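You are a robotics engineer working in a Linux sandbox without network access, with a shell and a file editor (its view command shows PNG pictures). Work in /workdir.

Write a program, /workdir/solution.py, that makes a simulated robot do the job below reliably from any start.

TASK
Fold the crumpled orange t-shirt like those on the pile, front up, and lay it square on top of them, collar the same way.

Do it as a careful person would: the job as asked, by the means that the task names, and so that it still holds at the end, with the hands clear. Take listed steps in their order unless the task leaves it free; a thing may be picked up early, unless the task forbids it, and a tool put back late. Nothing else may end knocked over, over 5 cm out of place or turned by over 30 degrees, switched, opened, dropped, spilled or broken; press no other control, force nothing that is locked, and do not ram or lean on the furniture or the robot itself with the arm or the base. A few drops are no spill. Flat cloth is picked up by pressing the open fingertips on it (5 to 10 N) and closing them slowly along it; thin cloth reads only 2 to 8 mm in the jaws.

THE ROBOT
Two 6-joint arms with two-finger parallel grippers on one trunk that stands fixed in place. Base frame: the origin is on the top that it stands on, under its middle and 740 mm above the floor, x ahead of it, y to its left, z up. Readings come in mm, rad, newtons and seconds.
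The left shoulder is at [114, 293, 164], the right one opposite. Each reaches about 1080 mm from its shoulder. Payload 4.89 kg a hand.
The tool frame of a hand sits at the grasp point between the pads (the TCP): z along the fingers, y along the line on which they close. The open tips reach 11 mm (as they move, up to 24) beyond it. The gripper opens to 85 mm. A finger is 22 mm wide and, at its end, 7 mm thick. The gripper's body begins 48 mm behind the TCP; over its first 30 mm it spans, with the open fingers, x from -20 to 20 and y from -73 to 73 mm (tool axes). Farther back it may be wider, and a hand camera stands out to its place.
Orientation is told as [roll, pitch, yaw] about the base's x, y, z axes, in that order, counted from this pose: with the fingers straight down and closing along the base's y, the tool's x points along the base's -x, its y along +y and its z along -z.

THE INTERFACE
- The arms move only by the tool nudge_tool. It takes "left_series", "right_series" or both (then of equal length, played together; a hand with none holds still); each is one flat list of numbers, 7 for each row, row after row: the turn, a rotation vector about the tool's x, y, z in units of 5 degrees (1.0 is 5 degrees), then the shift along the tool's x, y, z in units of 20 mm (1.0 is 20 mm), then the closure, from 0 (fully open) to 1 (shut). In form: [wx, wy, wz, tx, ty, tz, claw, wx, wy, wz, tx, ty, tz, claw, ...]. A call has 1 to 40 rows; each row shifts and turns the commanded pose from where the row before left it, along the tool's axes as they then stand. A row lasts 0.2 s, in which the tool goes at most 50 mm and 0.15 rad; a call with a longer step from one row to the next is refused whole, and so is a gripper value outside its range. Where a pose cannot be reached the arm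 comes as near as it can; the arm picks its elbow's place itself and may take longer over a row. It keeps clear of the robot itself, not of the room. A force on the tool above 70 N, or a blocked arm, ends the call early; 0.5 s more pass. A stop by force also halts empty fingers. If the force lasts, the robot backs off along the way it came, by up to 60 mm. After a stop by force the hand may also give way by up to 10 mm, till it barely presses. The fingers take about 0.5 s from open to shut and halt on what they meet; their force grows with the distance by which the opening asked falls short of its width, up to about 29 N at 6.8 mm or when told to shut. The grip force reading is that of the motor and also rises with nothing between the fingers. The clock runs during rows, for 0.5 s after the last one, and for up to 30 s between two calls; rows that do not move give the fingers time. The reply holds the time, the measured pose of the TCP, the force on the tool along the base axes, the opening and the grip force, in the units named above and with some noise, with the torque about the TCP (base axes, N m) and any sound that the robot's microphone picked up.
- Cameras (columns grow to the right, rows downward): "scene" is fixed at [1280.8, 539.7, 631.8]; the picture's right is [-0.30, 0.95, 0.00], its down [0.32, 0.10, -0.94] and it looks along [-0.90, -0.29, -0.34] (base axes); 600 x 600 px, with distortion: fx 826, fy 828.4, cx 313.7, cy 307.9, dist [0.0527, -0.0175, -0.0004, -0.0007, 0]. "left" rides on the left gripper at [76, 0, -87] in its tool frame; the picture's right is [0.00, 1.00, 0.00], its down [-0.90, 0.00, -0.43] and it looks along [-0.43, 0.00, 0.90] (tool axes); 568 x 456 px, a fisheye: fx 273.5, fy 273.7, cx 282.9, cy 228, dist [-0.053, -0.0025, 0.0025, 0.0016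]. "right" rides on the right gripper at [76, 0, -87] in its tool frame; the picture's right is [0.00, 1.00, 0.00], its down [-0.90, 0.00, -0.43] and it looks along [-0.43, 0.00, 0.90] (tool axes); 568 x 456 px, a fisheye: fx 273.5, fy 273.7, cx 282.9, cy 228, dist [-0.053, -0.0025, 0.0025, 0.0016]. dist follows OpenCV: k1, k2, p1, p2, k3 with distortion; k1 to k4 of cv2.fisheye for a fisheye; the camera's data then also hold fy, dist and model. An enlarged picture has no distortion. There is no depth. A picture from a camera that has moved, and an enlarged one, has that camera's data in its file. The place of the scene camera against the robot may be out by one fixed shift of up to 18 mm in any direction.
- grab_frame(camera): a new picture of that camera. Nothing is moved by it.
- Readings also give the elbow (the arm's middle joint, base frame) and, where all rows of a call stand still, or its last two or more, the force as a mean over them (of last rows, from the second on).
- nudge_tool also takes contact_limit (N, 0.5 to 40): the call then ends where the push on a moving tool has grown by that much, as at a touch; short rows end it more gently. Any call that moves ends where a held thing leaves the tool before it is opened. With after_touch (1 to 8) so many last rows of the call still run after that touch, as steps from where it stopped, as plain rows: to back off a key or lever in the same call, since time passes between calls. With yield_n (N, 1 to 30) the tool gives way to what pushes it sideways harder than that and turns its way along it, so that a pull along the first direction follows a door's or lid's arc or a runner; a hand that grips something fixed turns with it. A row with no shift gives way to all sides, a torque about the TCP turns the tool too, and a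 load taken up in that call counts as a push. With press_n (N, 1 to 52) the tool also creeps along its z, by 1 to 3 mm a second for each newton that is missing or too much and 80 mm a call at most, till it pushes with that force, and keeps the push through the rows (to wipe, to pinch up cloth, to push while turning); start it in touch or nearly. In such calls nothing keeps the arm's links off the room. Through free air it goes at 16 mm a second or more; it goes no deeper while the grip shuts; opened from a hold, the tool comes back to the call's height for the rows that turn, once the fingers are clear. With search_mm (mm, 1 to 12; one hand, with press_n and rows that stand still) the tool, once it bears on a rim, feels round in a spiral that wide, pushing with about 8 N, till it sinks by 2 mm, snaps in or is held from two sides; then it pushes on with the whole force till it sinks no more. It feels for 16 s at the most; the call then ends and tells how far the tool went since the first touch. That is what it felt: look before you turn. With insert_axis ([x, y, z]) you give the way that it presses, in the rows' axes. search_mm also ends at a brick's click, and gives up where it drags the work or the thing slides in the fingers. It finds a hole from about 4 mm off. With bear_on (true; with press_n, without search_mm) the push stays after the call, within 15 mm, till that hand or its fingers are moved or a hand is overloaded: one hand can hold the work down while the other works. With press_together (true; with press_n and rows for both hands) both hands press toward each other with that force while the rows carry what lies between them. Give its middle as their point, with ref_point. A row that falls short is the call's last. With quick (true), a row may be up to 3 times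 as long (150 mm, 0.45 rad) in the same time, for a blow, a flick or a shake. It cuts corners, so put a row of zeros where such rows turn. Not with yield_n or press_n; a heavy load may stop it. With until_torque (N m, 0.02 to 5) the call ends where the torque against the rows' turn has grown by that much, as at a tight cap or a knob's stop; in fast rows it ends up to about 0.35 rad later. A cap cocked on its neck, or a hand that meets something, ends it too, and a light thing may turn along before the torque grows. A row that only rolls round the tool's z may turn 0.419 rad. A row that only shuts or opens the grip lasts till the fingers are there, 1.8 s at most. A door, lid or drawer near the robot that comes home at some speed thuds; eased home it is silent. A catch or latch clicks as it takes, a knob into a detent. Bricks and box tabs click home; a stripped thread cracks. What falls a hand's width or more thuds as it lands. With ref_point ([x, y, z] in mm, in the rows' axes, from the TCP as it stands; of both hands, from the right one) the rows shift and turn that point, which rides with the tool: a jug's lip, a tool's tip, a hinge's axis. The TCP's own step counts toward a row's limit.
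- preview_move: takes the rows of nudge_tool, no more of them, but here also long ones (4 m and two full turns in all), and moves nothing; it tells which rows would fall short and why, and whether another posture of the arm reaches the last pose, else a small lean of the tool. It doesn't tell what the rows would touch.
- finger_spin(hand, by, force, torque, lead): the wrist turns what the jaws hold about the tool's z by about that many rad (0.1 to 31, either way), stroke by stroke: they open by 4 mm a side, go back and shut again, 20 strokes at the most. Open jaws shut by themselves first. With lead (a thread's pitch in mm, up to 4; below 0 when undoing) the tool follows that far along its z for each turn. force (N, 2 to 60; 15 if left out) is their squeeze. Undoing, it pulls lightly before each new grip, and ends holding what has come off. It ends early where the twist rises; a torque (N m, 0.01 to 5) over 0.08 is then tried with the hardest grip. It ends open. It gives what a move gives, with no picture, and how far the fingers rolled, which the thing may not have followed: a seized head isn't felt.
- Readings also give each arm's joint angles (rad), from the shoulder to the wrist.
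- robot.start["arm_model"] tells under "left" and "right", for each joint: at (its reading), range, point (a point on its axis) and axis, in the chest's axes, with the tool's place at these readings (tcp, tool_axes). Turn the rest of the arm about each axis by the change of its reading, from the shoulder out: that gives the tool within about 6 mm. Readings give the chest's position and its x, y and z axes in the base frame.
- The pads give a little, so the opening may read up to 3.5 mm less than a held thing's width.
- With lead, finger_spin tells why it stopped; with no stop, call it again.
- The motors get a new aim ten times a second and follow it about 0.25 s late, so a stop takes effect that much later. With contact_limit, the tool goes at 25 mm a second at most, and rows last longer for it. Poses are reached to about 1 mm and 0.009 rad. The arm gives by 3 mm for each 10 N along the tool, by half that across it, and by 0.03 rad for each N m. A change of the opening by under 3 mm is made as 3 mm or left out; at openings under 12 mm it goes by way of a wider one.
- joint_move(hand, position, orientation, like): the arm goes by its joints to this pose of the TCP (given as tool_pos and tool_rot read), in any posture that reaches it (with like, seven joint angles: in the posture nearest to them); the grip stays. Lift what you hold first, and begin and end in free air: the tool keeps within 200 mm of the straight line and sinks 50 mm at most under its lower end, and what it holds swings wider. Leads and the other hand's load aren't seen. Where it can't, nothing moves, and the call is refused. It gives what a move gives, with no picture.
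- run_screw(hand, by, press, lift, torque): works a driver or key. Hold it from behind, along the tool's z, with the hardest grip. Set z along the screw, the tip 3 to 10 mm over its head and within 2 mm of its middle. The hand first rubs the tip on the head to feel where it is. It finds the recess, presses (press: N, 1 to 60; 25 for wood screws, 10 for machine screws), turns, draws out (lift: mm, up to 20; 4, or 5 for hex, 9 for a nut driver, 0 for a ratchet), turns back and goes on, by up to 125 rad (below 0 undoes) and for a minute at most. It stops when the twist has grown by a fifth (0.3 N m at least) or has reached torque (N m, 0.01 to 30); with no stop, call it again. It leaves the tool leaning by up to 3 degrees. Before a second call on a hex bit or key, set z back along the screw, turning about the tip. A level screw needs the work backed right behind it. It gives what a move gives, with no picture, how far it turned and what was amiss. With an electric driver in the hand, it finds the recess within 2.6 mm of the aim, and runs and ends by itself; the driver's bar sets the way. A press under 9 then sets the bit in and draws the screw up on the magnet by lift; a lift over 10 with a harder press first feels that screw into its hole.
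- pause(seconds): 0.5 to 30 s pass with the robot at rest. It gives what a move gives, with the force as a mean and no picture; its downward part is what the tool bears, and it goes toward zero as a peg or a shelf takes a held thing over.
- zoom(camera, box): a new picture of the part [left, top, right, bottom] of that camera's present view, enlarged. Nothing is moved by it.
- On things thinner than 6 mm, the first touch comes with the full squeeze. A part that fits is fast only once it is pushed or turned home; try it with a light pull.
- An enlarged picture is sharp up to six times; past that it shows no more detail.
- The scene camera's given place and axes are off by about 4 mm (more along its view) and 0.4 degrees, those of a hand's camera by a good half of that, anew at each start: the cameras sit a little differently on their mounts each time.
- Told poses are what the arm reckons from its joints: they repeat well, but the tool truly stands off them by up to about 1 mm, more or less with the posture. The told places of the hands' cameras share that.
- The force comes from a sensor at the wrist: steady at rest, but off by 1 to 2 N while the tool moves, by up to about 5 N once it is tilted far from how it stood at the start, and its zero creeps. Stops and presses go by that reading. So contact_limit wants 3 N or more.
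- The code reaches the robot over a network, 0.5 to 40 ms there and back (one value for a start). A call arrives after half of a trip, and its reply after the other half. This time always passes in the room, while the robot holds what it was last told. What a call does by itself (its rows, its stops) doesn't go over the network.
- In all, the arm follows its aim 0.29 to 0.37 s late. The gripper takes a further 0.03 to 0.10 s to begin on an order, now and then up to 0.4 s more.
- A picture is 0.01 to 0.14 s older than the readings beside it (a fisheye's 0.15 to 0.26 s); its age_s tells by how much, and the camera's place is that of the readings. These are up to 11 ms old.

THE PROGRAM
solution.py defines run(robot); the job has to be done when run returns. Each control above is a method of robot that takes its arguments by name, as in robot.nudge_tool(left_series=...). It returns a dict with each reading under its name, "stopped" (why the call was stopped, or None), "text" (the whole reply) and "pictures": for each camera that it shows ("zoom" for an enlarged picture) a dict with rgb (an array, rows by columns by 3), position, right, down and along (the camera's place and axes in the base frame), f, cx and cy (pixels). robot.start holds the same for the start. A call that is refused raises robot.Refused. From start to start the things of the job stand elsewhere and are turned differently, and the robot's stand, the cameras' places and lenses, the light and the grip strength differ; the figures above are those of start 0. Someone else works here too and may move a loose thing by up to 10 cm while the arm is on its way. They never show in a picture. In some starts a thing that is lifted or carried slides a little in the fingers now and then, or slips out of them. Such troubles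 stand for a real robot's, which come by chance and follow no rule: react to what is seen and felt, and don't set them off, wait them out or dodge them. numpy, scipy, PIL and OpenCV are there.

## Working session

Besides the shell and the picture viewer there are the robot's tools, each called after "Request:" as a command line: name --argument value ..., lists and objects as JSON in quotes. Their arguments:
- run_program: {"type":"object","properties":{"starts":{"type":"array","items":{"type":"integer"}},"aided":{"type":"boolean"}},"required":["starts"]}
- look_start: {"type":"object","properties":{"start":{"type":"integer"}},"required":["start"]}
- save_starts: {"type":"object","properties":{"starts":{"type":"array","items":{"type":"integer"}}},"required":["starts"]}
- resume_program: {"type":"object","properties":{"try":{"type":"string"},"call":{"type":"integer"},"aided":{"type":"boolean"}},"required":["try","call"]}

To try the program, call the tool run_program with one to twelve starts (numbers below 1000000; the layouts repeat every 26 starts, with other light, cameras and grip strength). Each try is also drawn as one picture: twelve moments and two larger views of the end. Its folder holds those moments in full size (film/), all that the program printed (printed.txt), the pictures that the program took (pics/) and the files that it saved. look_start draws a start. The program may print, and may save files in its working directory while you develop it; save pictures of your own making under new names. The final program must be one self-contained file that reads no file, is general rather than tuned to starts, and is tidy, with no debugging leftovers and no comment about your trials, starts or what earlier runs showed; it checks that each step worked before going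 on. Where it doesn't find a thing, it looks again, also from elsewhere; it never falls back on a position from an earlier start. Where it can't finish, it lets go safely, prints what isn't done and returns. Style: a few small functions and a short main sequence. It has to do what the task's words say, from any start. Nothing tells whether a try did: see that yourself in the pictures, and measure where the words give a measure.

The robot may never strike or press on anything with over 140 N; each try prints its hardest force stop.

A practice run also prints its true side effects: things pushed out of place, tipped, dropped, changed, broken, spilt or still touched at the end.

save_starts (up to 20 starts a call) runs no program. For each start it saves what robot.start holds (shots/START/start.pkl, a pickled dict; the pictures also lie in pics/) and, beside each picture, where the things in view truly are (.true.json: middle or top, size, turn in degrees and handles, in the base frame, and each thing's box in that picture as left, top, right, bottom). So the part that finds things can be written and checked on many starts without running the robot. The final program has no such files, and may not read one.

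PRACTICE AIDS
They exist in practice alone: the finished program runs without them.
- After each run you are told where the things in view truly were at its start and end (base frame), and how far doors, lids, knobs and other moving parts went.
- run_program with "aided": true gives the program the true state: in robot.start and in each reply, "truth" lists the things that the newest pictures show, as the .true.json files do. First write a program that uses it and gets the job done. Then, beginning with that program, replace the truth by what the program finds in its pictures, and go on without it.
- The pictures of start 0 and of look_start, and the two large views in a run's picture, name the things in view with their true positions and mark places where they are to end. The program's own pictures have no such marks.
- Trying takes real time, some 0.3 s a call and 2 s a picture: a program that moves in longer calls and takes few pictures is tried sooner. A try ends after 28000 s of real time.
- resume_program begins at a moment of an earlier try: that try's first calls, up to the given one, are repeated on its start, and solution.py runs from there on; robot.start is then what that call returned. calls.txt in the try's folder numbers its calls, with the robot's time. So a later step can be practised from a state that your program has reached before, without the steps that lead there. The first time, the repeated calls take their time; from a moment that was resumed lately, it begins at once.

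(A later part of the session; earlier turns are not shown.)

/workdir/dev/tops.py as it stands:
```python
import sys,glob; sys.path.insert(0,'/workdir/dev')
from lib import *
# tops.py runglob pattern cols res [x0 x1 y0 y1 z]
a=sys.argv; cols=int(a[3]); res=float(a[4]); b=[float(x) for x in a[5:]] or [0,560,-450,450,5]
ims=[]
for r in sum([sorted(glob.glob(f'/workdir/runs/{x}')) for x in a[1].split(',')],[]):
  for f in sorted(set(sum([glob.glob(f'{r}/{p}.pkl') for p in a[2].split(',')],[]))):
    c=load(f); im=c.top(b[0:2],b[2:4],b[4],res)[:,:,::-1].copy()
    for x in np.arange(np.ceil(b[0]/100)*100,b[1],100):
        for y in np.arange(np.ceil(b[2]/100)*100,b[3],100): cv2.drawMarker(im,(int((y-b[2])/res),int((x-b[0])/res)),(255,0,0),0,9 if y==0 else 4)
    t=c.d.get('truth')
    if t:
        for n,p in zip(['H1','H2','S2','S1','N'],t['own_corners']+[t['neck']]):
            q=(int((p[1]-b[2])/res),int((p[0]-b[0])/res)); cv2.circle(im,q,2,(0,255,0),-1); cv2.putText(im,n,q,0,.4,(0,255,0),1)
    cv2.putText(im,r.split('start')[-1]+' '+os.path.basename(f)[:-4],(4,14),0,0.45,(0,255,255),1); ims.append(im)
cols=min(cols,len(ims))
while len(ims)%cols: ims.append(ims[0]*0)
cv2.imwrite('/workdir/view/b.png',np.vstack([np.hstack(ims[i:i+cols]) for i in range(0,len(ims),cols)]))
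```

View /workdir/view/b.png

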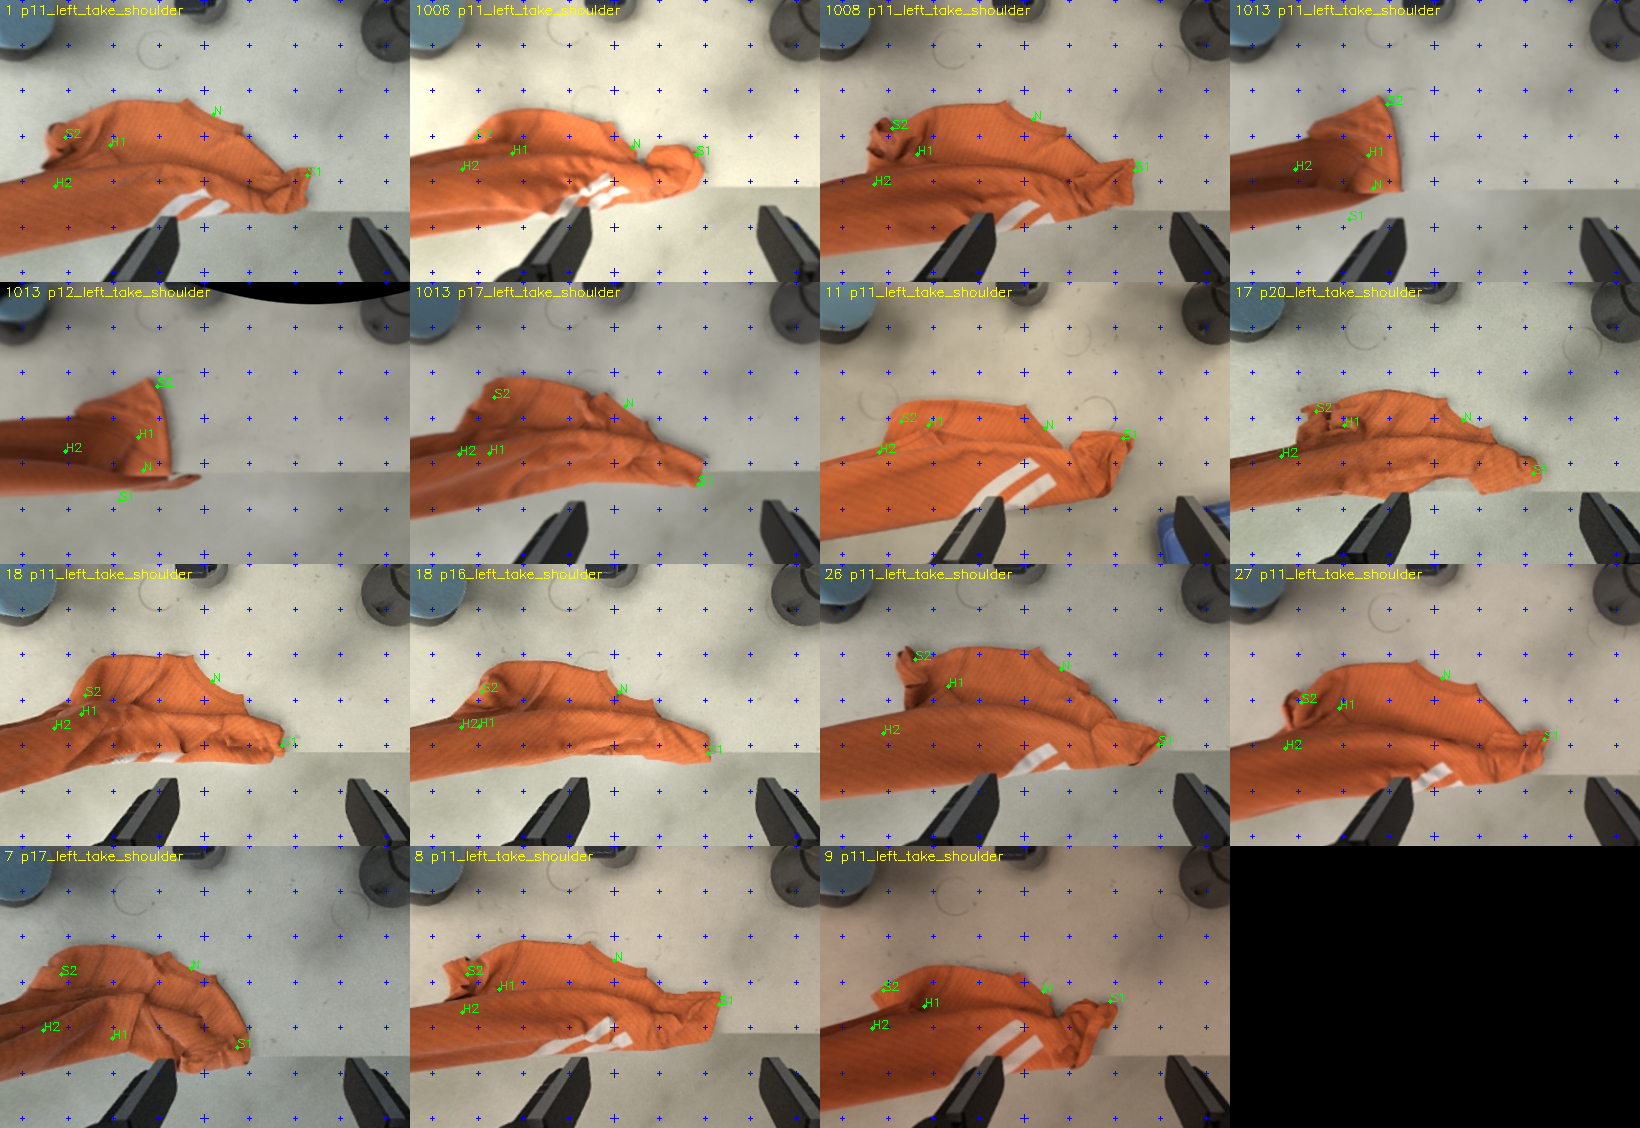

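```bash
cd /workdir; python dev/tops.py '017*' 'p*_left_lay_open,p*_left_take_cross*,p*_left_stack' 4 2.2 0 620 -450 450 5; for s in 1008 8 17 18; do echo "=========== $s"; sed -n '/== take_shoulder/,$p' runs/017_start$s/log.txt | cut -c1-200 ; done
```

```text
=========== 1008
== take_shoulder
  #31 mv8 t=55.8 r=1880 L[340 132 401] F[-0.9  0.3 -0.2] w85.2 
  #32 p11 left [[340, -235, 8], [405, -330, 411], [283, -290, 1], [375, 243, 9], [263, 20, 2]] 428.0
  find_neck -> (([264., 20.]), 160, (1.0))
  #33 mv10 t=58.9 r=1993 L[ 254 -204   26] F[ 0.  -1.   0.6] w44.8 
  #34 p12 scene [[340, -235, 8], [405, -330, 411], [282, -290, 1], [375, 243, 9], [262, 20, 2]] 428.0
  #35 mv6 t=61.7 r=2089 L[ 253 -204   27] F[ 0.1 -0.7  2.6] w3.2 
  #36 mv9 t=64.2 r=2239 L[254 -93 437] F[ 0.1  0.2 -1.8] w3.2 
  #37 p13 scene [[370, -197, 185], [405, -330, 411], [258, -74, 301], [266, 82, 10], [198, -49, 208]] 429.0
  #38 mv10 t=66.9 r=2352 L[329 275 610] F[ 0.9 -1.4 -0.3] w3.2 R[ 330 -275  610] F[ 0.1  1.2 -1.8] w2.4 
  #39 p14 scene [[375, -230, 195], [337, -297, 611], [307, 198, 479], [335, 191, 21], [325, 314, 374]] 628.0
  #40 mv19 t=69.7 r=2432 L[330 310 610] F[ 0.4 -3.9  0.4] w3.2 R[ 330 -309  610] F[ 0.6  3.5 -1.3] w2.4 stopped in row 11 (right hand): the force on the tool changed by as much as was asked; the
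  #41 p15 scene [[363, -306, 218], [336, -331, 611], [313, 222, 486], [344, 185, 29], [332, 335, 374]] 626.0
  stretch -> 619.2
== shake_out
  #42 p16 right
== lay_open
  #43 mv27 t=76.0 r=2648 L[185 304  66] F[-3.1 -1.   0.8] w2.8 R[ 187 -305   65] F[-2.   1.   0.1] w2.8 
  #44 mv7 t=78.2 r=2692 L[232 289 138] F[-3.7  0.2 -0.2] w40.4 R[ 234 -290  139] F[-1.9 -0.6 -0.1] w40.4 
  #45 mv8 t=80.5 r=2696 L[381 189 430] F[-1.2  0.4  0. ] w85.2 R[ 381 -189  429] F[ 0.3 -0.7 -1.1] w85.2 
  #46 p17 left [[421, -308, 2], [168, -271, 7], [95, 240, 1], [474, 159, -150], [287, 345, 2]] 54.0
  #47 p18 right
  side_line -> {'left': ([455.3, 262. ]), 'right': ([ 404.1, -284.3])}
  #48 mv10 t=83.6 r=2713 L[454 263  26] F[0.3 0.2 0.2] w44.8 R[ 403 -284   26] F[ 0.4  0.  -0.2] w45.2 
  #49 mv6 t=90.8 r=2922 L[456 262  27] F[ 1.9 -1.   5.1] w3.2 R[ 405 -284   27] F[-1.3  0.3  5.6] w8.4 
  #50 mv11 t=93.8 r=3020 L[333 278 608] F[ 0.3  0.2 -0.8] w3.2 R[ 328 -282  608] F[ 0.4 -0.2 -1.2] w3.6 
  #51 mv19 t=96.6 r=3071 L[333 313 608] F[ 0.5 -2.9 -0.7] w3.2 R[ 329 -317  608] F[-0.3  2.5 -0.9] w3.6 stopped in row 11 (right hand): the force on the tool changed by as much as was asked; the
  stretch -> 629.6
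== shake_out
  #52 p19 right
== lay_open
  #53 mv27 t=103.0 r=3205 L[186 308  66] F[-4.3 -4.1  0.8] w2.8 R[ 185 -309   66] F[-1.4  2.2 -0.5] w3.6 
  #54 mv7 t=105.1 r=3247 L[232 293 139] F[-3.3 -0.3 -0.7] w40.4 R[ 232 -294  139] F[-2.2 -1.3 -0.6] w40.4 
  #55 mv8 t=107.4 r=3251 L[381 190 429] F[-0.6  0.3  0. ] w85.2 R[ 382 -190  429] F[ 0.5  0.2 -0.7] w85.2 
  #56 p20 left [[160, -315, 9], [377, -291, 2], [476, 221, -22], [196, 207, 10], [180, 348, 2]] 36.0
  #57 p21 right
  fold_line -> {'left': ([334.5, 312.1]), 'right': ([ 361.2, -266.1])}
  #58 mv9 t=110.5 r=3271 L[334 314  27] F[ 0.4 -0.5  0.2] w45.6 R[ 360 -266   26] F[-0.2  0.1  0.8] w44.8 
  #59 mv6 t=117.6 r=3374 L[336 312  28] F[0.5 0.  6.5] w8.4 R[ 362 -266   28] F[0.7 0.5 5.4] w3.6 
  #60 mv11 t=120.5 r=3423 L[331 297 607] F[ 0.8 -1.2 -0.7] w3.6 R[ 329 -298  608] F[ 0.2  0.4 -1.4] w3.6 
  #61 mv19 t=122.7 r=3447 L[332 318 607] F[-0.6 -3.1 -0.2] w3.6 R[ 329 -320  607] F[ 0.9  2.8 -1.1] w3.6 stopped in row 8 (left hand): the force on the tool changed by as much as was asked; the c
  stretch -> 638.1
== fold_sides
  #62 mv31 t=129.7 r=3538 L[406 208  33] F[-2.2 -3.4  1.4] w3.6 R[ 405 -429   33] F[-1.1  3.3 -0.9] w3.6 
  #63 mv7 t=131.9 r=3562 L[445 208 120] F[-2.1  0.   0.2] w40.4 R[ 444 -429  119] F[-1.3 -0.8 -1.4] w40.8 
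== take_cross_fold
  #64 mv8 t=134.2 r=3567 L[380 190 430] F[-1.  -0.4  0.1] w85.2 R[ 380 -190  430] F[ 0.4 -0.5  0.1] w85.2 
  #65 p22 left [[191, -421, 2], [361, -433, 2], [250, 95, 14], [298, 25, 1], [278, 218, 2]] 35.0
  #66 p23 right
  folded_shape -> Rectangle(centre=([ 280. , -102.8]), collar=([-0.1, -1. ]), length=667.6, width=285.4)
  #67 mv10 t=137.4 r=3583 L[ 385 -133   27] F[-0.7  0.9  3.2] w44.8 R[ 167 -119   27] F[ 0.9 -0.8  2. ] w44.8 
  #68 mv6 t=144.6 r=3685 L[ 388 -134   29] F[-0.4 -0.2  7.5] w2.8 R[ 169 -119   28] F[-0.3 -1.8  8.4] w6.0 
  take_cross_fold -> [0.1 1. ]
== fold_half
  #69 mv25 t=150.6 r=3806 L[ 386 -148   32] F[-0.5  1.7  3.1] w2.8 R[ 168 -133   34] F[0.2 3.6 9.6] w6.0 
  #70 mv7 t=152.7 r=3830 L[ 386 -148  131] F[ 0.6 -0.7 -0.5] w40.0 R[ 167 -135  131] F[ 0.6  0.  -0.6] w40.4 
== stack
  #71 mv8 t=155.0 r=3835 L[381 189 431] F[-0.3 -0.6  0.4] w85.2 R[ 380 -188  431] F[-0.3  0.2 -1.5] w85.2 
  #72 p24 left [[204, 75, 2], [366, 76, 2], [242, 95, 34], [306, 82, 21], [266, 193, 2]] 43.0
  #73 p25 right
  #74 mv9 t=157.8 r=3841 L[424 690 441] F[-1.2  0.1  1. ] w85.2 
  #75 p26 scene [[204, 75, 2], [366, 76, 2], [242, 95, 34], [306, 82, 21], [266, 193, 2]] 43.0
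  #76 p27 left [[204, 75, 2], [366, 76, 2], [242, 95, 34], [306, 82, 21], [266, 193, 2]] 43.0
  folded_shape -> Rectangle(centre=([264.3, 671.6]), collar=([-1., -0.]), length=353.3, width=283.0)
  folded_shape -> Rectangle(centre=([278.1, 28.6]), collar=([0., 1.]), length=352.1, width=294.2)
  !! a fold did not come out square
END 157.8
=========== 8
== take_shoulder
  #31 mv8 t=51.6 r=1730 L[340 130 400] F[ 0.   0.5 -0.2] w85.3 
  #32 p11 left [[316, -254, 6], [367, -335, 407], [282, -324, 1], [348, 230, 12], [252, 1, 2]] 430.0
  find_neck -> (([254., 6.]), 158, (1.5))
  #33 mv10 t=54.6 r=1842 L[ 243 -217   28] F[0.3 0.2 0.1] w45.6 
  #34 p12 scene [[316, -254, 6], [367, -335, 407], [282, -324, 1], [348, 230, 12], [252, 1, 2]] 429.0
  #35 mv6 t=61.8 r=2047 L[ 244 -218   29] F[0.3 0.9 2.3] w3.1 
  #36 mv9 t=64.2 r=2155 L[ 234 -106  438] F[-0.1  0.6 -0.9] w3.1 
  #37 p13 scene [[341, -217, 194], [367, -335, 407], [201, -86, 289], [316, 77, 13], [181, -31, 225]] 433.0
  #38 mv10 t=66.9 r=2264 L[330 274 610] F[ 0.6 -2.4 -0.7] w3.1 R[ 329 -275  609] F[ 0.2  2.  -0.2] w2.3 
  #39 p14 scene [[349, -180, 231], [325, -306, 615], [302, 205, 473], [343, 191, 40], [327, 318, 392]] 635.0
  #40 mv19 t=69.3 r=2338 L[330 301 610] F[ 0.6 -3.5 -0.7] w3.1 R[ 329 -302  609] F[-0.1  4.3  0.2] w2.3 stopped in row 9 (right hand): the force on the tool changed by as much as was asked; the 
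  #41 p15 scene [[294, -221, 294], [324, -333, 615], [306, 222, 481], [355, 168, 50], [342, 326, 386]] 634.0
  stretch -> 603.7
== shake_out
  #42 p16 right
  #43 mv14 t=73.2 r=2491 L[271 288 580] F[ 0.4 -1.  -0.7] w3.1 R[ 271 -288  580] F[0.3 1.4 0.1] w2.3 
  #44 p17 scene [[309, -252, 243], [266, -319, 587], [244, 219, 445], [209, 170, 16], [300, 308, 355]] 606.0
  #45 p18 right
== lay_open
  #46 mv25 t=78.9 r=2643 L[184 294  66] F[ 0.3 -0.3 -0.7] w3.1 R[ 183 -296   66] F[ 2.3  1.6 -2.4] w2.3 
  #47 mv7 t=81.0 r=2700 L[231 279 139] F[-0.1  0.8 -0.6] w39.9 R[ 231 -281  139] F[ 2.7  0.3 -2.6] w39.9 
  #48 mv8 t=83.2 r=2720 L[382 190 429] F[ 0.   0.7 -0.8] w85.3 R[ 381 -190  429] F[ 1.   0.2 -0.3] w85.3 
  #49 p19 left [[318, -174, 2], [188, -285, 2], [116, 236, 3], [444, 173, -183], [264, 349, 2]] 59.0
  #50 p20 right
  side_line -> {'left': ([395.2, 294. ]), 'right': ([ 387.6, -208. ])}
  #51 mv9 t=86.2 r=2742 L[395 295  27] F[0.2 0.1 0.2] w45.1 R[ 388 -207   27] F[0.  0.4 2.1] w45.6 
  #52 mv6 t=88.9 r=2820 L[396 295  26] F[-0.8 -0.1  3.5] w3.6 R[ 388 -208   28] F[-1.   0.3  6.2] w2.7 
  #53 mv11 t=91.8 r=2916 L[330 258 608] F[ 0.2 -0.1 -1.2] w3.6 R[ 329 -258  607] F[ 0.2  0.3 -0.4] w2.7 
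  #54 mv19 t=94.2 r=2967 L[330 284 609] F[ 0.4 -2.7 -0.3] w3.6 R[ 329 -285  608] F[-0.1  2.4 -0.1] w2.7 stopped in row 9 (left hand): the force on the tool changed by as much as was asked; the c
  stretch -> 569.5
== shake_out
  #55 p21 right
== lay_open
  #56 mv24 t=98.9 r=3058 L[140 282 186] F[ 2.1 -3.9 -0.2] w3.6 R[ 140 -282  185] F[ 3.9  4.8 -3.1] w2.7  left hand out of reach, approached as far as the arm can: row 20 (row 20: the arm would meet th
  !! an arm fell short
END 98.9
=========== 17
== take_shoulder
  #62 mv8 t=107.2 r=3274 L[341 131 401] F[-0.4  0.5 -0.3] w85.3 
  #63 p20 left [[316, -199, 2], [384, -336, 367], [284, -260, 1], [421, 218, 1], [305, 63, 2]] 404.0
  find_neck -> (([308., 70.]), 148, (1.8))
  #64 mv9 t=110.1 r=3303 L[ 250 -146   26] F[-0.1 -0.4  0.6] w45.2 
  #65 p21 scene [[316, -199, 2], [384, -336, 367], [284, -260, 1], [421, 218, 1], [305, 63, 2]] 404.0
  #66 mv6 t=112.8 r=3337 L[ 251 -147   27] F[0.1 0.6 2.5] w3.1 
  #67 mv9 t=115.3 r=3368 L[250 -35 439] F[-0.2  0.3 -0.7] w3.1 
  #68 p22 scene [[316, -201, 2], [385, -336, 368], [272, -27, 315], [345, 133, 1], [213, -26, 189]] 433.0
  #69 mv8 t=117.7 r=3395 L[330 274 609] F[-0.6 -1.  -1. ] w3.1 R[ 330 -275  609] F[ 1.5 -0.3 -0.3] w2.4 
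  #70 mv19 t=120.2 r=3424 L[331 304 609] F[-0.4 -2.8 -1.3] w3.1 R[ 330 -305  610] F[0.9 2.3 0.3] w2.4 stopped in row 10 (right hand): the force on the tool changed by as much as was asked; the
  #71 p23 scene [[341, -247, 122], [322, -327, 557], [311, 235, 501], [342, 228, 20], [355, 330, 363]] 605.0
  stretch -> 609.5
== shake_out
  #72 p24 right
== lay_open
  #73 mv26 t=126.3 r=3505 L[185 298  66] F[-1.1 -1.1  0.7] w3.1 R[ 185 -298   65] F[-0.2  5.4  0.4] w2.4 
  #74 mv7 t=128.6 r=3525 L[232 282 139] F[-0.9  0.8  0.8] w40.1 R[ 233 -283  138] F[-0.8  2.4 -0.3] w39.4 
  #75 mv8 t=130.9 r=3530 L[382 190 429] F[-0.5  0.1  0. ] w85.3 R[ 381 -191  430] F[ 0.4  0.7 -0.7] w85.3 
  #76 p25 left [[478, -280, -65], [163, -320, 19], [91, 194, 2], [493, 212, -181], [304, 341, 2]] 30.0
  #77 p26 right
  side_line -> {'left': ([437.3, 308. ]), 'right': ([ 434.3, -266. ])}
  #78 mv9 t=133.9 r=3542 L[437 308  26] F[-1.   0.4  0.6] w44.9 R[ 433 -267   26] F[-0.3  0.2  0.9] w45.6 
  #79 mv6 t=141.4 r=3642 L[438 308  27] F[-0.1  1.1  3. ] w6.5 R[ 435 -266   27] F[0.2 1.5 3.4] w3.1 
  #80 mv11 t=144.3 r=3682 L[331 292 608] F[-1.  -0.6 -1.2] w3.1 R[ 333 -292  609] F[ 1.3 -0.6 -0.7] w3.1 
  #81 mv19 t=146.8 r=3703 L[332 322 609] F[-1.  -2.9 -0.7] w3.1 R[ 334 -321  609] F[ 0.8  1.8 -0.3] w3.1 stopped in row 10 (right hand): the force on the tool changed by as much as was asked; the
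  stretch -> 642.1
== shake_out
  #82 p27 right
== lay_open
  #83 mv26 t=152.2 r=3761 L[146 320 159] F[ 0.5 -5.  -0.3] w3.1 R[ 148 -319  162] F[0.3 7.5 0.1] w3.1  left hand out of reach, approached as far as the arm can: row 23 (row 23: the arm would meet the 
  !! an arm fell short
END 152.2
=========== 18
== take_shoulder
  #31 mv8 t=51.1 r=1889 L[340 131 400] F[ 0.3  0.7 -0.5] w85.2 
  #32 p11 left [[332, -271, 49], [361, -331, 398], [290, -263, 1], [399, 171, 11], [259, 17, 2]] 427.0
  find_neck -> (([264., 22.]), 148, (5.1))
  !! the shoulders do not lie open
  #33 mv7 t=53.5 r=1976 L[356 131 498] F[-0.1 -0.3 -0.6] w39.5 
  #34 mv4 t=55.1 r=2024 L[449 430 420] F[ 0.   0.2 -0.1] w85.2 
  #35 mv28 t=61.4 r=2232 L[441  74 333] F[-0.4  1.4 -1.7] w85.2 R[ 300 -121 1020] F[-2.1  5.1 -0.7] w2.5 
  #36 p12 scene [[251, -59, 592], [314, -134, 1045], [306, -89, 480], [344, -125, 235], [228, -199, 333]] 1045.0
== take_lowest_corner
  #37 mv2 t=62.5 r=2256 L[441  72 334] F[-0.4  1.6 -1.1] w85.2 
  #38 p13 left [[267, -48, 590], [314, -134, 1045], [315, -87, 480], [350, -129, 236], [197, -162, 332]] 1045.0
  #39 mv3 t=63.7 r=2294 L[333 116 334] F[ 0.2  1.2 -1.3] w85.2 
  #40 p14 left [[260, -60, 590], [314, -134, 1045], [315, -93, 480], [358, -136, 236], [218, -197, 333]] 1045.0
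  lowest_corner -> [ 236.8 -315.2 248.1]
  #41 mv10 t=66.5 r=2375 L[ 220 -205  211] F[-0.3  0.8 -1.6] w85.2 
  #42 p15 left [[275, -53, 589], [314, -134, 1045], [326, -91, 481], [391, -124, 237], [233, -193, 331]] 1045.0
  lowest_corner -> [ 347.7 -139.3 264.1]
  #43 mv6 t=68.5 r=2429 L[ 347 -139  264] F[-0.3  0.9 -1.6] w85.2 
  #44 mv3 t=70.4 r=2480 L[ 348 -139  273] F[-0.5  1.1 -1.7] w2.8 
  #45 mv16 t=74.4 r=2668 L[299 379 620] F[-0.2 -1.1 -0.7] w2.5 R[ 300 -378  620] F[-0.7  0.8 -1. ] w2.5 
  #46 mv14 t=76.9 r=2718 L[300 407 620] F[-0.1 -2.8 -0.9] w2.5 R[ 301 -407  620] F[-0.5  3.3 -1.5] w2.5 stopped in row 10 (right hand): the force on the tool changed by as much as was asked; the
  stretch -> 814.2
== lay_yoke
  #47 mv20 t=81.6 r=2867 L[373 410  51] F[-0.3 -1.7  0.6] w2.5 R[ 373 -312  414] F[-0.9  2.5 -1.6] w2.5 
  #48 mv7 t=83.7 r=2925 L[372 426 148] F[ 0.2  0.3 -1.1] w39.5 
== take_shoulder
  #49 mv8 t=85.9 r=2976 L[342 131 401] F[ 0.   0.8 -0.1] w85.2 
  #50 p16 left [[358, -298, 2], [360, -336, 401], [280, -290, 1], [417, 206, 3], [283, 11, 3]] 429.0
  find_neck -> (([290., 24.]), 146, (1.6))
  #51 mv10 t=88.9 r=3033 L[ 226 -192   27] F[0.1 0.6 0.4] w44.8 
  #52 p17 scene [[358, -298, 2], [361, -336, 402], [280, -290, 1], [417, 206, 3], [283, 11, 3]] 430.0
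  #53 mv6 t=91.4 r=3080 L[ 226 -190   26] F[ 0.3 -0.6  2.6] w3.2 
  #54 mv9 t=94.0 r=3134 L[224 -81 439] F[ 0.   0.3 -1.5] w3.2 
  #55 p18 scene [[368, -324, 2], [360, -336, 402], [223, -101, 302], [362, 72, 6], [193, -45, 192]] 429.0
  #56 mv10 t=96.7 r=3185 L[330 275 610] F[-0.3 -0.4 -0.4] w3.2 R[ 331 -275  610] F[ 0.2  0.3 -0.8] w2.5 
  #57 p19 scene [[336, -300, 151], [319, -300, 598], [298, 235, 476], [338, 217, 14], [347, 324, 370]] 624.0
  #58 mv19 t=99.5 r=3231 L[331 310 610] F[ 0.  -3.4 -0.3] w3.2 R[ 330 -310  609] F[-0.1  3.8 -0.3] w2.5 stopped in row 11 (right hand): the force on the tool changed by as much as was asked; the
  #59 p20 scene [[327, -286, 151], [321, -332, 603], [314, 232, 495], [337, 205, 22], [359, 327, 365]] 626.0
  stretch -> 620.6
== shake_out
  #60 p21 right
== lay_open
  #61 mv24 t=105.1 r=3313 L[185 304  66] F[-0.2 -2.2 -0.7] w3.2 R[ 186 -305   65] F[-0.9  0.2 -0.8] w2.5 
  #62 mv7 t=107.3 r=3334 L[233 289 139] F[ 0.4  0.5 -1.2] w40.8 R[ 233 -290  138] F[-1.  -3.  -0.6] w40.5 
  #63 mv8 t=109.5 r=3339 L[382 190 429] F[-0.1  0.1 -0.4] w84.8 R[ 382 -190  429] F[-0.2 -1.3 -0.8] w85.2 
  #64 p22 left [[420, -305, -95], [205, -321, 17], [109, 184, 1], [428, 210, -227], [292, 342, 2]] 38.0
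  #65 p23 right
  side_line -> {'left': ([385.4, 324. ]), 'right': ([ 390.3, -282. ])}
  #66 mv9 t=112.5 r=3353 L[384 323  26] F[-0.4  0.   0.8] w45.5 R[ 389 -284   27] F[0.3 0.1 0.6] w45.2 
  #67 mv6 t=115.1 r=3387 L[386 324  27] F[0.8 0.1 2.5] w3.2 R[ 391 -282   27] F[-0.3 -0.4  3.6] w3.5 
  #68 mv11 t=117.9 r=3439 L[330 308 609] F[ 0.3 -0.8 -1.3] w3.2 R[ 330 -306  608] F[ 0.2  0.6 -1. ] w3.5 
  #69 mv19 t=120.4 r=3468 L[330 336 609] F[-0.3 -3.2 -0.4] w3.2 R[ 331 -335  609] F[-0.5  3.7 -0.9] w3.5 stopped in row 10 (right hand): the force on the tool changed by as much as was asked; the
  stretch -> 671.1
== shake_out
  #70 p24 right
== lay_open
  !! an arm has no room for a move ('left', 'foot', -10, '19/24', array([135. , 334.1, 182.5]), array([ 0.1, -0.5,  2.4,  1.1,  1.8, -1.5])) ('right', 'foot', -10, '19/24', array([ 135. , -334.1,  182
END 120.4
```

View /workdir/view/b.png

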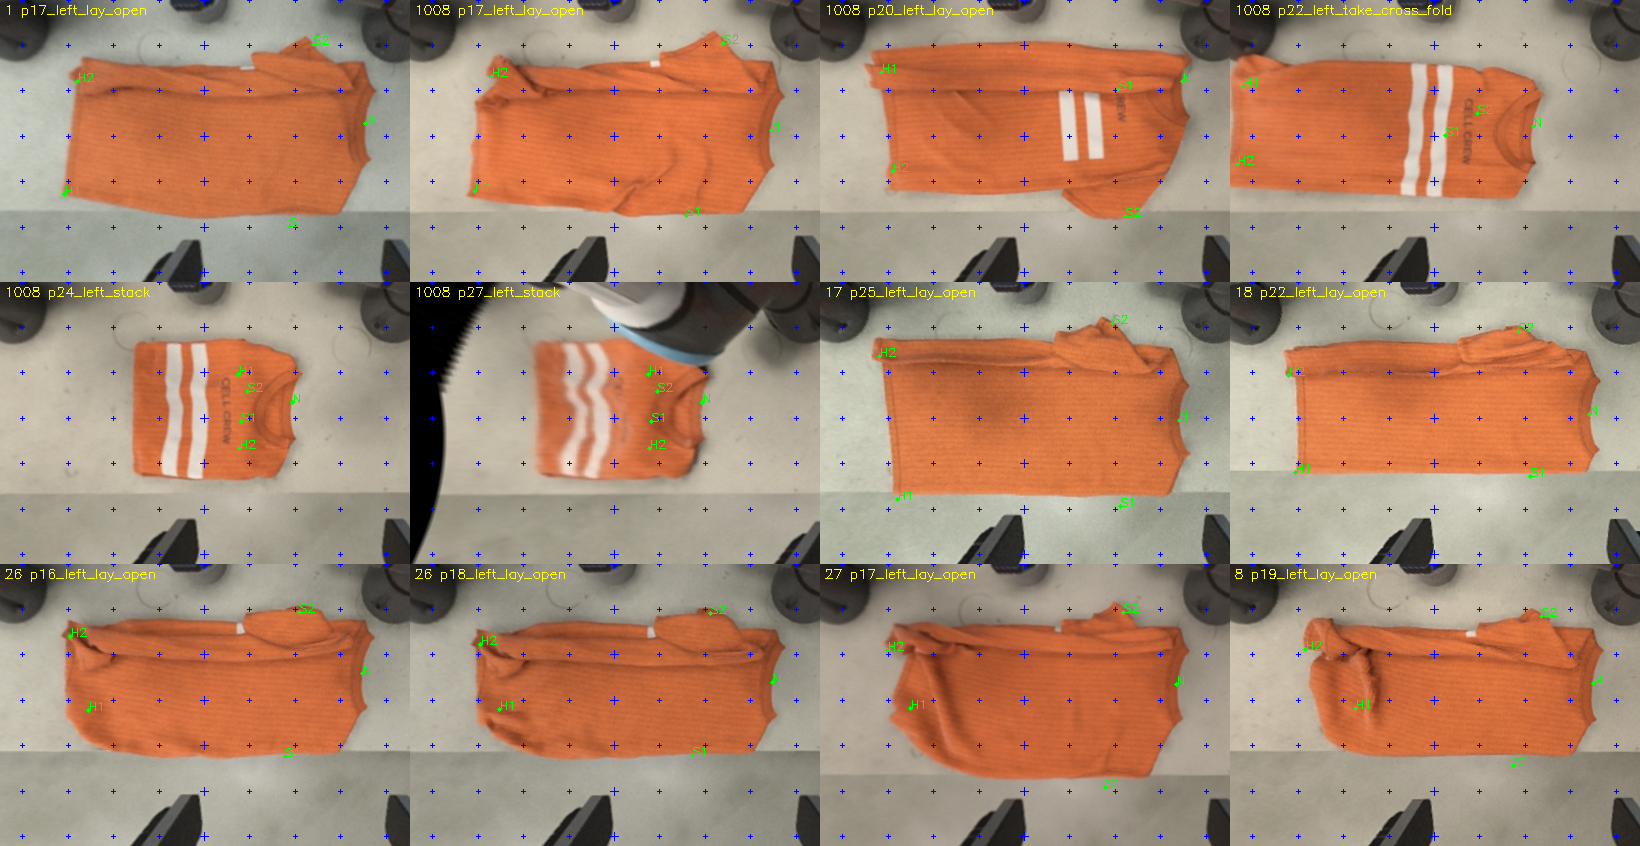

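```bash
cd /workdir; for s in 1006 9 11; do echo "=========== $s"; sed -n '/== take_shoulder/,$p' runs/017_start$s/log.txt | cut -c1-330 ; done;  for s in 17 7; do echo "=========== $s"; sed -n '/#16 /,/== lay_yoke/p' runs/017_start$s/log.txt | cut -c1-200 ; done; echo ==== 1013;  sed -n '/#16 /,$p' runs/017_start1013/log.txt | cut -c1-200
```

```text
=========== 1006
== take_shoulder
  #31 mv8 t=56.6 r=1929 L[340 131 400] F[ 1.5 -0.1 -0.3] w85.1 
  #32 p11 left [[338, -225, 7], [372, -335, 415], [303, -303, 1], [339, 180, 28], [325, 40, 6]] 430.0
  find_neck -> (([328., 42.]), 144, (1.0))
  !! the shoulders do not lie open
  #33 mv7 t=59.0 r=2007 L[356 131 498] F[ 0.7 -0.2 -0.1] w40.0 
  #34 mv4 t=60.5 r=2043 L[451 430 421] F[ 0.4 -1.1  0.1] w84.8 
  #35 mv28 t=66.8 r=2258 L[442  74 332] F[ 1.  -3.3 -3. ] w84.8 R[ 298 -120 1020] F[ 2.7 -7.1 -1.5] w2.5 
  #36 p12 scene [[322, -52, 599], [292, -139, 1041], [270, -99, 481], [349, -55, 245], [191, -107, 338]] 1041.0
== take_lowest_corner
  #37 mv2 t=67.9 r=2292 L[439  74 333] F[ 1.2 -3.3 -3.2] w84.8 
  #38 p13 left [[334, -39, 601], [291, -139, 1041], [269, -71, 482], [361, -41, 248], [191, -106, 337]] 1041.0
  #39 mv3 t=69.2 r=2331 L[332 117 334] F[ 1.  -4.2 -3.3] w84.8 
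  #40 p14 left [[331, -43, 600], [291, -139, 1041], [278, -87, 481], [366, -45, 248], [200, -102, 337]] 1041.0
  lowest_corner -> [330.7 -97.1 263.8]
  #41 mv21 t=74.0 r=2454 L[310  10 203] F[ 0.6 -4.4 -5.1] w84.8 stopped in row 21 (left hand): the arm was blocked (forearm on something outside); the com the left forearm leant on something, up to 24 N
  !! a move was stopped: stopped in row 21 (left hand): the arm was blocked (forearm on something outside); the commanded pose is now the measured one
END 74.0
=========== 9
== take_shoulder
  #31 mv8 t=56.4 r=1900 L[340 130 400] F[ 0.4 -0.2 -0.7] w85.1 
  #32 p11 left [[352, -221, 9], [402, -335, 416], [318, -311, 1], [343, 190, 16], [321, 41, 2]] 432.0
  find_neck -> (([330., 52.]), 152, (1.4))
  !! the shoulders do not lie open
  #33 mv7 t=59.0 r=1959 L[356 130 498] F[ 0.1 -0.4 -0.2] w39.5 
  #34 mv4 t=60.6 r=2004 L[450 430 421] F[ 0.3 -0.2  0. ] w85.1 
  #35 mv28 t=66.9 r=2218 L[441  74 333] F[-1.7 -0.2 -1.3] w85.1 R[ 300 -122 1020] F[-0.3 -0.6  1.2] w3.1 
  #36 p12 scene [[366, -181, 606], [291, -138, 1044], [309, -109, 473], [278, -38, 250], [228, -162, 329]] 1045.0
== take_lowest_corner
  #37 mv2 t=68.0 r=2242 L[440  72 334] F[-1.9 -0.2 -1.2] w85.1 
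  #38 p13 left [[352, -183, 606], [291, -138, 1044], [301, -96, 473], [286, -19, 251], [217, -134, 329]] 1045.0
  #39 mv3 t=69.4 r=2277 L[333 116 334] F[-2.8 -0.8 -1.3] w85.1 
  #40 p14 left [[366, -181, 606], [291, -138, 1043], [306, -103, 472], [278, -32, 250], [232, -152, 328]] 1045.0
  lowest_corner -> [ 173. -316.3 232.3]
  #41 mv10 t=72.2 r=2349 L[ 194 -209  197] F[-2.8 -0.8 -1.5] w85.1 
  #42 p15 left [[367, -173, 604], [291, -138, 1043], [316, -95, 470], [292, -31, 247], [248, -144, 326]] 1045.0
END 72.2
=========== 11
== take_shoulder
  #31 mv8 t=51.3 r=1976 L[341 130 400] F[1.1 0.2 1.3] w85.0 
  #32 p11 left [[315, -211, 7], [374, -318, 388], [307, -271, 1], [344, 218, 23], [323, 46, 2]] 419.0
  find_neck -> (([334., 54.]), 146, (3.2))
  !! the shoulders do not lie open
  #33 mv7 t=53.8 r=2048 L[356 130 498] F[0.9 0.5 0.7] w40.3 
  #34 mv4 t=55.2 r=2092 L[450 430 421] F[ 1.2 -0.7  0.6] w85.3 
  #35 mv28 t=61.5 r=2308 L[443  74 331] F[ 2.2  0.7 -1.5] w85.3 R[ 298 -120 1020] F[-2.  -0.4 -3.3] w2.5 
  #36 p12 scene [[383, -192, 594], [319, -134, 1030], [259, -119, 481], [278, -49, 239], [239, -146, 331]] 1040.0
== take_lowest_corner
  #37 mv2 t=62.6 r=2336 L[438  74 334] F[ 1.6  0.5 -1.1] w85.3 
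  #38 p13 left [[361, -195, 593], [319, -134, 1030], [263, -108, 481], [285, -37, 240], [246, -125, 330]] 1040.0
  #39 mv3 t=63.9 r=2369 L[332 117 333] F[ 1.7 -1.6 -0.7] w85.3 
  #40 p14 left [[352, -187, 590], [319, -134, 1030], [270, -103, 480], [318, -40, 238], [254, -116, 330]] 1040.0
  lowest_corner -> [ 240.8 -323.1 247.6]
  #41 mv10 t=66.7 r=2443 L[ 224 -215  213] F[ 0.7 -1.  -1.3] w85.3 
  #42 p15 left [[347, -198, 592], [319, -134, 1030], [264, -122, 480], [230, -79, 252], [251, -137, 330]] 1041.0
END 66.7
=========== 17
  #16 mv6 t=22.0 r=426 L[279 -41  25] F[-0.4  0.1  0.1] w6.1 
  pick_up -> left
  #17 mv4 t=23.5 r=514 L[279 -41 180] F[ 0.  -0.1 -0.7] w6.1 
  #18 mv31 t=30.4 r=858 L[ 301  121 1020] F[-2.5  2.  -2. ] w4.8 R[441 -73 334] F[ 1.8 -3.   2.8] w85.3 
== take_lowest_corner
  #19 mv2 t=31.5 r=899 R[442 -74 334] F[ 2.7 -2.1  2.1] w85.3 
  #20 p08 right
  #21 mv3 t=32.9 r=945 R[ 334 -116  334] F[ 3.9 -4.1  2.2] w85.3 
  #22 p09 right
  lowest_corner -> [394.5 151.2 363.7]
  #23 mv12 t=36.2 r=1074 R[322  71 300] F[ 3.5 -7.4  3. ] w85.3 
  #24 p10 right
  lowest_corner -> [388.2 174.9 367.7]
  #25 mv5 t=38.1 r=1160 R[389 174 368] F[ 3.4 -6.5  3.2] w85.3 
  #26 mv3 t=39.4 r=1220 R[388 175 377] F[ 4.  -6.9  3.5] w0.0 
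  #27 mv4 t=40.9 r=1296 R[322  70 300] F[ 3.9 -6.5  3.2] w85.3 
  #28 mv12 t=44.0 r=1432 R[443 -73 333] F[ 3.3 -1.9  1.7] w85.3 
  #29 p11 right
  #30 mv3 t=45.5 r=1504 R[ 334 -117  333] F[ 4.  -3.8  2.6] w85.3 
  #31 p12 right
  lowest_corner -> [393. 174.3 367.8]
  #32 mv12 t=48.9 r=1636 R[322  92 303] F[ 3.9 -6.9  2.7] w85.3 
  #33 p13 right
  lowest_corner -> [389.9 191.5 367.8]
  #34 mv5 t=50.8 r=1699 R[390 191 368] F[ 4.1 -6.9  2.9] w85.3 
  #35 mv3 t=52.1 r=1739 R[390 192 377] F[ 3.4 -6.5  3.2] w29.2 
  #36 mv3 t=53.4 r=1786 R[322  92 304] F[ 3.5 -7.3  3.6] w85.3 
  #37 mv12 t=56.5 r=1899 R[441 -73 334] F[ 2.7 -2.7  1.7] w85.3 
  #38 p14 right
  #39 mv3 t=58.1 r=1964 R[ 335 -117  334] F[ 3.3 -3.6  2.3] w85.3 
  #40 p15 right
  lowest_corner -> [394.3 179.7 368.1]
  #41 mv12 t=61.5 r=2070 R[324  97 305] F[ 4.5 -6.3  3. ] w85.3 
  #42 p16 right
  lowest_corner -> [392.9 187.2 368.1]
  #43 mv5 t=63.4 r=2136 R[393 188 367] F[ 3.8 -6.5  2.8] w85.3 
  #44 mv3 t=65.7 r=2206 R[392 187 378] F[ 3.8 -6.9  3. ] w2.4 
  #45 mv15 t=69.5 r=2400 L[300 330 620] F[-0.9 -1.9 -1. ] w4.4 R[ 301 -329  622] F[ 0.9  1.3 -0.3] w2.4 
  #46 mv14 t=72.6 r=2507 L[300 369 620] F[-0.9 -4.1 -0.1] w4.4 R[ 300 -369  620] F[0.9 3.7 0.1] w2.4 stopped in row 12 (left hand): the force on the tool changed by as much as was asked; the 
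  stretch -> 737.7
  #47 mv7 t=74.7 r=2596 L[311 386 717] F[-0.9 -0.5 -0.5] w39.4 
  #48 mv5 t=76.4 r=2634 L[451 428 421] F[0.  0.1 0.1] w85.3 
  #49 mv27 t=82.5 r=2757 L[441  75 332] F[-3.1  0.6  0.1] w85.3 R[ 300 -122 1021] F[ 3.6 -6.2  1. ] w2.4 
== take_lowest_corner
  #50 mv2 t=83.6 r=2776 L[441  71 334] F[-3.   0.1  0.4] w85.3 
  #51 p17 left [[367, -53, 563], [338, -88, 1024], [313, -98, 482], [377, -146, 238], [246, -88, 333]] 1032.0
  #52 mv3 t=84.9 r=2807 L[334 116 333] F[-2.6 -0.4  0.2] w85.3 
  #53 p18 left [[359, -54, 561], [337, -88, 1025], [312, -106, 482], [383, -150, 238], [240, -105, 333]] 1031.0
  lowest_corner -> [ 362.3 -177.7 257.4]
  #54 mv11 t=88.0 r=2874 L[294 -92 222] F[-2.9  0.8 -0.7] w85.3 
  #55 p19 left [[352, -51, 562], [337, -88, 1025], [313, -107, 482], [393, -137, 239], [241, -120, 333]] 1031.0
  lowest_corner -> [ 373.3 -116.9 265.4]
  #56 mv4 t=89.7 r=2910 L[ 374 -117  266] F[-3.1  0.7 -0.3] w85.3 
  #57 mv3 t=91.6 r=2952 L[ 373 -117  274] F[-3.1  1.2 -1.1] w7.5 
  #58 mv15 t=95.4 r=3071 L[300 380 620] F[-0.9 -2.  -0.9] w3.1 R[ 300 -379  620] F[0.5 0.6 0. ] w2.4 
  #59 mv14 t=98.0 r=3116 L[301 411 619] F[-1.  -4.3 -0.6] w3.1 R[ 301 -410  619] F[ 1.1  3.9 -0.7] w2.4 stopped in row 10 (right hand): the force on the tool changed by as much as was asked; the
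  stretch -> 820.9
== lay_yoke
=========== 7
  #16 mv6 t=17.1 r=157 L[245 -54  26] F[-0.3  0.   0. ] w4.7 
  pick_up -> left
  #17 mv4 t=18.6 r=234 L[244 -54 180] F[-0.7  0.   0. ] w4.7 
  #18 mv31 t=25.6 r=606 L[ 299  117 1021] F[-1.2  2.3  3.5] w4.3 R[442 -74 332] F[ 0.7 -0.7 -2.4] w85.3 
== take_lowest_corner
  #19 mv2 t=26.7 r=649 R[439 -76 333] F[ 0.5 -0.6 -2.7] w85.3 
  #20 p08 right
  #21 mv3 t=28.0 r=703 R[ 333 -120  334] F[ 0.9  0.2 -0.9] w85.3 
  #22 p09 right
  lowest_corner -> [265.8 166.6 364.7]
  #23 mv12 t=31.4 r=822 R[209  74 300] F[ 1.9  1.4 -0.5] w85.3 
  #24 p10 right
  lowest_corner -> [261.8 177.3 364.7]
  #25 mv5 t=33.3 r=901 R[262 177 364] F[ 1.   0.9 -0.3] w85.3 
  #26 mv3 t=35.2 r=1006 R[262 178 375] F[ 0.5 -0.1 -0.3] w2.5 
  #27 mv15 t=39.2 r=1351 L[300 331 621] F[-1.3 -0.9 -0.3] w4.3 R[ 298 -329  621] F[ 0.7  0.5 -1.9] w2.5 
  #28 mv14 t=41.8 r=1471 L[301 363 621] F[-0.6 -2.5 -0.8] w4.3 R[ 299 -361  620] F[-0.1  2.4 -2.4] w2.5 stopped in row 10 (right hand): the force on the tool changed by as much as was asked; the
  stretch -> 723.3
  #29 mv7 t=43.9 r=1565 L[310 378 718] F[-0.7 -0.4  0.5] w40.3 
  #30 mv5 t=45.6 r=1613 L[450 428 420] F[0.1 0.2 0.2] w85.3 
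  #31 mv27 t=51.8 r=1857 L[442  74 332] F[-1.4 -0.2  0.6] w85.3 R[ 300 -121 1021] F[ 1.5  1.1 -0.8] w2.5 
== take_lowest_corner
  #32 mv2 t=52.9 r=1884 L[440  72 334] F[-1.7 -0.2  0.8] w85.3 
  #33 p11 left [[366, -169, 593], [305, -124, 1053], [280, -92, 479], [313, -42, 247], [248, -123, 334]] 1053.0
  #34 mv3 t=54.2 r=1920 L[333 115 334] F[-1.3  0.2  1.3] w85.3 
  #35 p12 left [[384, -154, 591], [305, -123, 1053], [280, -101, 478], [300, -48, 247], [268, -147, 332]] 1053.0
  lowest_corner -> [ 224.1 -264.3 248.7]
  #36 mv9 t=56.9 r=1996 L[ 205 -155  213] F[-1.5  1.   2.8] w85.3 
  #37 p13 left [[378, -158, 591], [305, -124, 1053], [279, -105, 478], [305, -43, 246], [271, -153, 332]] 1053.0
  lowest_corner -> [ 250.6 -150.1 252.7]
  #38 mv4 t=58.5 r=2042 L[ 250 -150  252] F[-1.4  0.5  2.9] w85.3 
  #39 mv3 t=59.8 r=2070 L[ 251 -151  262] F[-1.6  0.7  2.4] w0.0 
  #40 mv2 t=60.9 r=2098 L[ 207 -156  214] F[-1.8  0.7  2.6] w85.3 
  #41 mv10 t=63.6 r=2165 L[441  71 334] F[-2.2  0.2  0.3] w85.3 
  #42 p14 left [[379, -144, 589], [305, -124, 1053], [280, -108, 478], [298, -55, 247], [270, -155, 332]] 1053.0
  #43 mv3 t=64.9 r=2202 L[333 117 334] F[-1.3  0.   1.9] w85.3 
  #44 p15 left [[375, -155, 590], [305, -123, 1053], [282, -99, 479], [315, -56, 246], [258, -138, 332]] 1053.0
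  lowest_corner -> [ 275.2 -158.4 260.7]
  #45 mv11 t=68.0 r=2273 L[216 -66 226] F[-1.3  1.   3.5] w85.3 
  #46 p16 left [[377, -151, 590], [305, -124, 1053], [282, -99, 478], [308, -55, 247], [262, -140, 332]] 1053.0
  lowest_corner -> [ 288.4 -111.5 264.7]
  #47 mv4 t=69.6 r=2312 L[ 288 -111  264] F[-1.5  1.3  3.7] w85.3 
  #48 mv3 t=70.9 r=2345 L[ 289 -112  274] F[-1.3  1.4  3.8] w1.4 
  #49 mv15 t=74.8 r=2512 L[298 378 622] F[ 0.  -2.1 -1. ] w1.4 R[ 301 -377  620] F[ 0.   1.4 -1.4] w2.5 
  #50 mv14 t=78.0 r=2572 L[298 421 621] F[-0.7 -4.8 -1. ] w1.4 R[ 302 -420  620] F[ 0.9  4.1 -1.4] w2.5 stopped in row 14 (right hand): the force on the tool changed by as much as was asked; the
  stretch -> 840.5
== lay_yoke
==== 1013
  #16 mv6 t=20.9 r=337 L[280 -64  26] F[ 1.4 -0.5  0.7] w4.5 
  pick_up -> left
  #17 mv4 t=22.4 r=428 L[279 -64 180] F[ 0.9 -0.4  0. ] w4.5 
  #18 mv31 t=29.3 r=759 L[ 297  121 1020] F[ 3.3 -0.3  1.9] w3.8 R[440 -74 334] F[-1.4  0.7 -0.3] w85.1 
== take_lowest_corner
  #19 mv2 t=30.3 r=789 R[439 -72 333] F[-1.1  1.3 -0.1] w85.1 
  #20 p08 right
  #21 mv3 t=31.6 r=826 R[ 330 -117  333] F[-1.2  1.9  0.1] w85.1 
  #22 p09 right
  lowest_corner -> [265. 122.6 315.5]
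  #23 mv11 t=34.6 r=939 R[203  31 280] F[-0.1  0.2  1.1] w85.1 
  #24 p10 right
  lowest_corner -> [267.8 114.6 315.5]
  #25 mv4 t=36.2 r=1007 R[268 115 315] F[-0.7  0.7  0.7] w85.1 
  #26 mv3 t=38.0 r=1086 R[267 115 325] F[-0.5  0.2  0.8] w2.6 
  #27 mv14 t=41.5 r=1322 L[299 350 620] F[ 0.9 -1.   0.5] w3.8 R[ 299 -351  621] F[-0.3  2.1 -0.6] w2.6 
  #28 mv14 t=43.8 r=1429 L[300 377 619] F[ 1.5 -3.8  0. ] w3.8 R[ 299 -378  621] F[-0.6  3.4 -1. ] w2.6 stopped in row 9 (left hand): the force on the tool changed by as much as was asked; the c
  stretch -> 755.4
== lay_yoke
  #29 mv20 t=48.5 r=1629 L[374 385  50] F[ 1.  -2.9  2.2] w3.5 R[ 377 -285  389] F[-0.3  3.2 -1.5] w2.6 
  #30 mv7 t=50.6 r=1731 L[375 402 148] F[ 1.  -1.   0.4] w40.0 
== take_shoulder
  #31 mv8 t=52.9 r=1809 L[339 131 401] F[ 0.7 -0.6 -0.6] w85.1 
  #32 p11 left [[342, -145, 19], [372, -306, 373], [230, -104, 1], [482, -186, -361], [414, -134, -182]] 410.0
  #33 mv4 t=54.5 r=1855 L[430 240 470] F[ 0.4 -0.4  0.8] w85.1 
  #34 p12 left [[342, -145, 19], [372, -306, 373], [230, -104, 1], [481, -187, -362], [414, -134, -182]] 410.0
  find_neck -> (([ 456., -122.]), 176, (7.7))
  !! the shoulders do not lie open
  #35 mv7 t=56.9 r=1910 L[436 240 570] F[1.5 0.  0.2] w39.7 
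  #36 mv3 t=58.2 r=1941 L[450 430 419] F[ 0.8 -0.3  0.4] w85.1 
  #37 mv28 t=64.4 r=2150 L[442  74 332] F[ 2.  -1.2  0.5] w85.1 R[ 299 -120 1020] F[ 0.4 -0.2 -0.6] w2.6 
  #38 p13 scene [[341, -144, 578], [312, -131, 1042], [299, -111, 478], [285, -52, 234], [204, -155, 332]] 1042.0
== take_lowest_corner
  #39 mv2 t=65.5 r=2177 L[439  74 334] F[ 2.2 -2.4  0.7] w85.1 
  #40 p14 left [[337, -147, 578], [312, -131, 1042], [309, -105, 479], [290, -50, 235], [206, -120, 331]] 1042.0
  #41 mv3 t=66.8 r=2214 L[333 118 333] F[ 3.4 -0.9  2.4] w85.1 
  #42 p15 left [[338, -140, 578], [312, -131, 1041], [308, -101, 478], [294, -39, 235], [210, -134, 330]] 1041.0
  lowest_corner -> [293.9 -69.9 256.1]
  #43 mv14 t=70.3 r=2297 L[205  -7 221] F[ 3.  -0.8  3.7] w85.1 
  #44 p16 left [[339, -144, 578], [312, -131, 1041], [313, -105, 478], [298, -43, 235], [208, -132, 330]] 1041.0
  lowest_corner -> [293.2 -75.9 256.1]
  #45 mv5 t=72.0 r=2340 L[293 -76 256] F[ 2.9 -1.2  3. ] w85.1 
  #46 mv3 t=73.9 r=2388 L[293 -76 266] F[ 3.4 -0.8  3.4] w4.5 
  #47 mv15 t=77.6 r=2532 L[299 382 621] F[ 0.9 -2.1  0.1] w4.5 R[ 299 -382  620] F[-0.6  2.3 -0.5] w2.6 
  #48 mv14 t=80.0 r=2590 L[300 410 620] F[ 1.1 -4.5 -0.2] w4.5 R[ 299 -411  620] F[-0.4  4.4 -0.8] w2.6 stopped in row 10 (left hand): the force on the tool changed by as much as was asked; the 
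  stretch -> 821.5
== lay_yoke
  #49 mv20 t=84.8 r=2723 L[375 414  50] F[ 1.2 -3.3  1.3] w4.5 R[ 375 -315  416] F[-0.5  2.9 -1.9] w2.6 
  #50 mv7 t=86.9 r=2779 L[375 431 148] F[ 0.8  0.  -0.6] w40.0 
== take_shoulder
  #51 mv8 t=89.2 r=2824 L[341 130 400] F[ 1.4 -0.4 -0.4] w84.8 
  #52 p17 left [[377, -276, 2], [379, -340, 404], [255, -265, 1], [446, 184, 2], [275, 25, 2]] 436.0
  find_neck -> (([296., 42.]), 148, (3.5))
  !! the shoulders do not lie open
END 89.2
```

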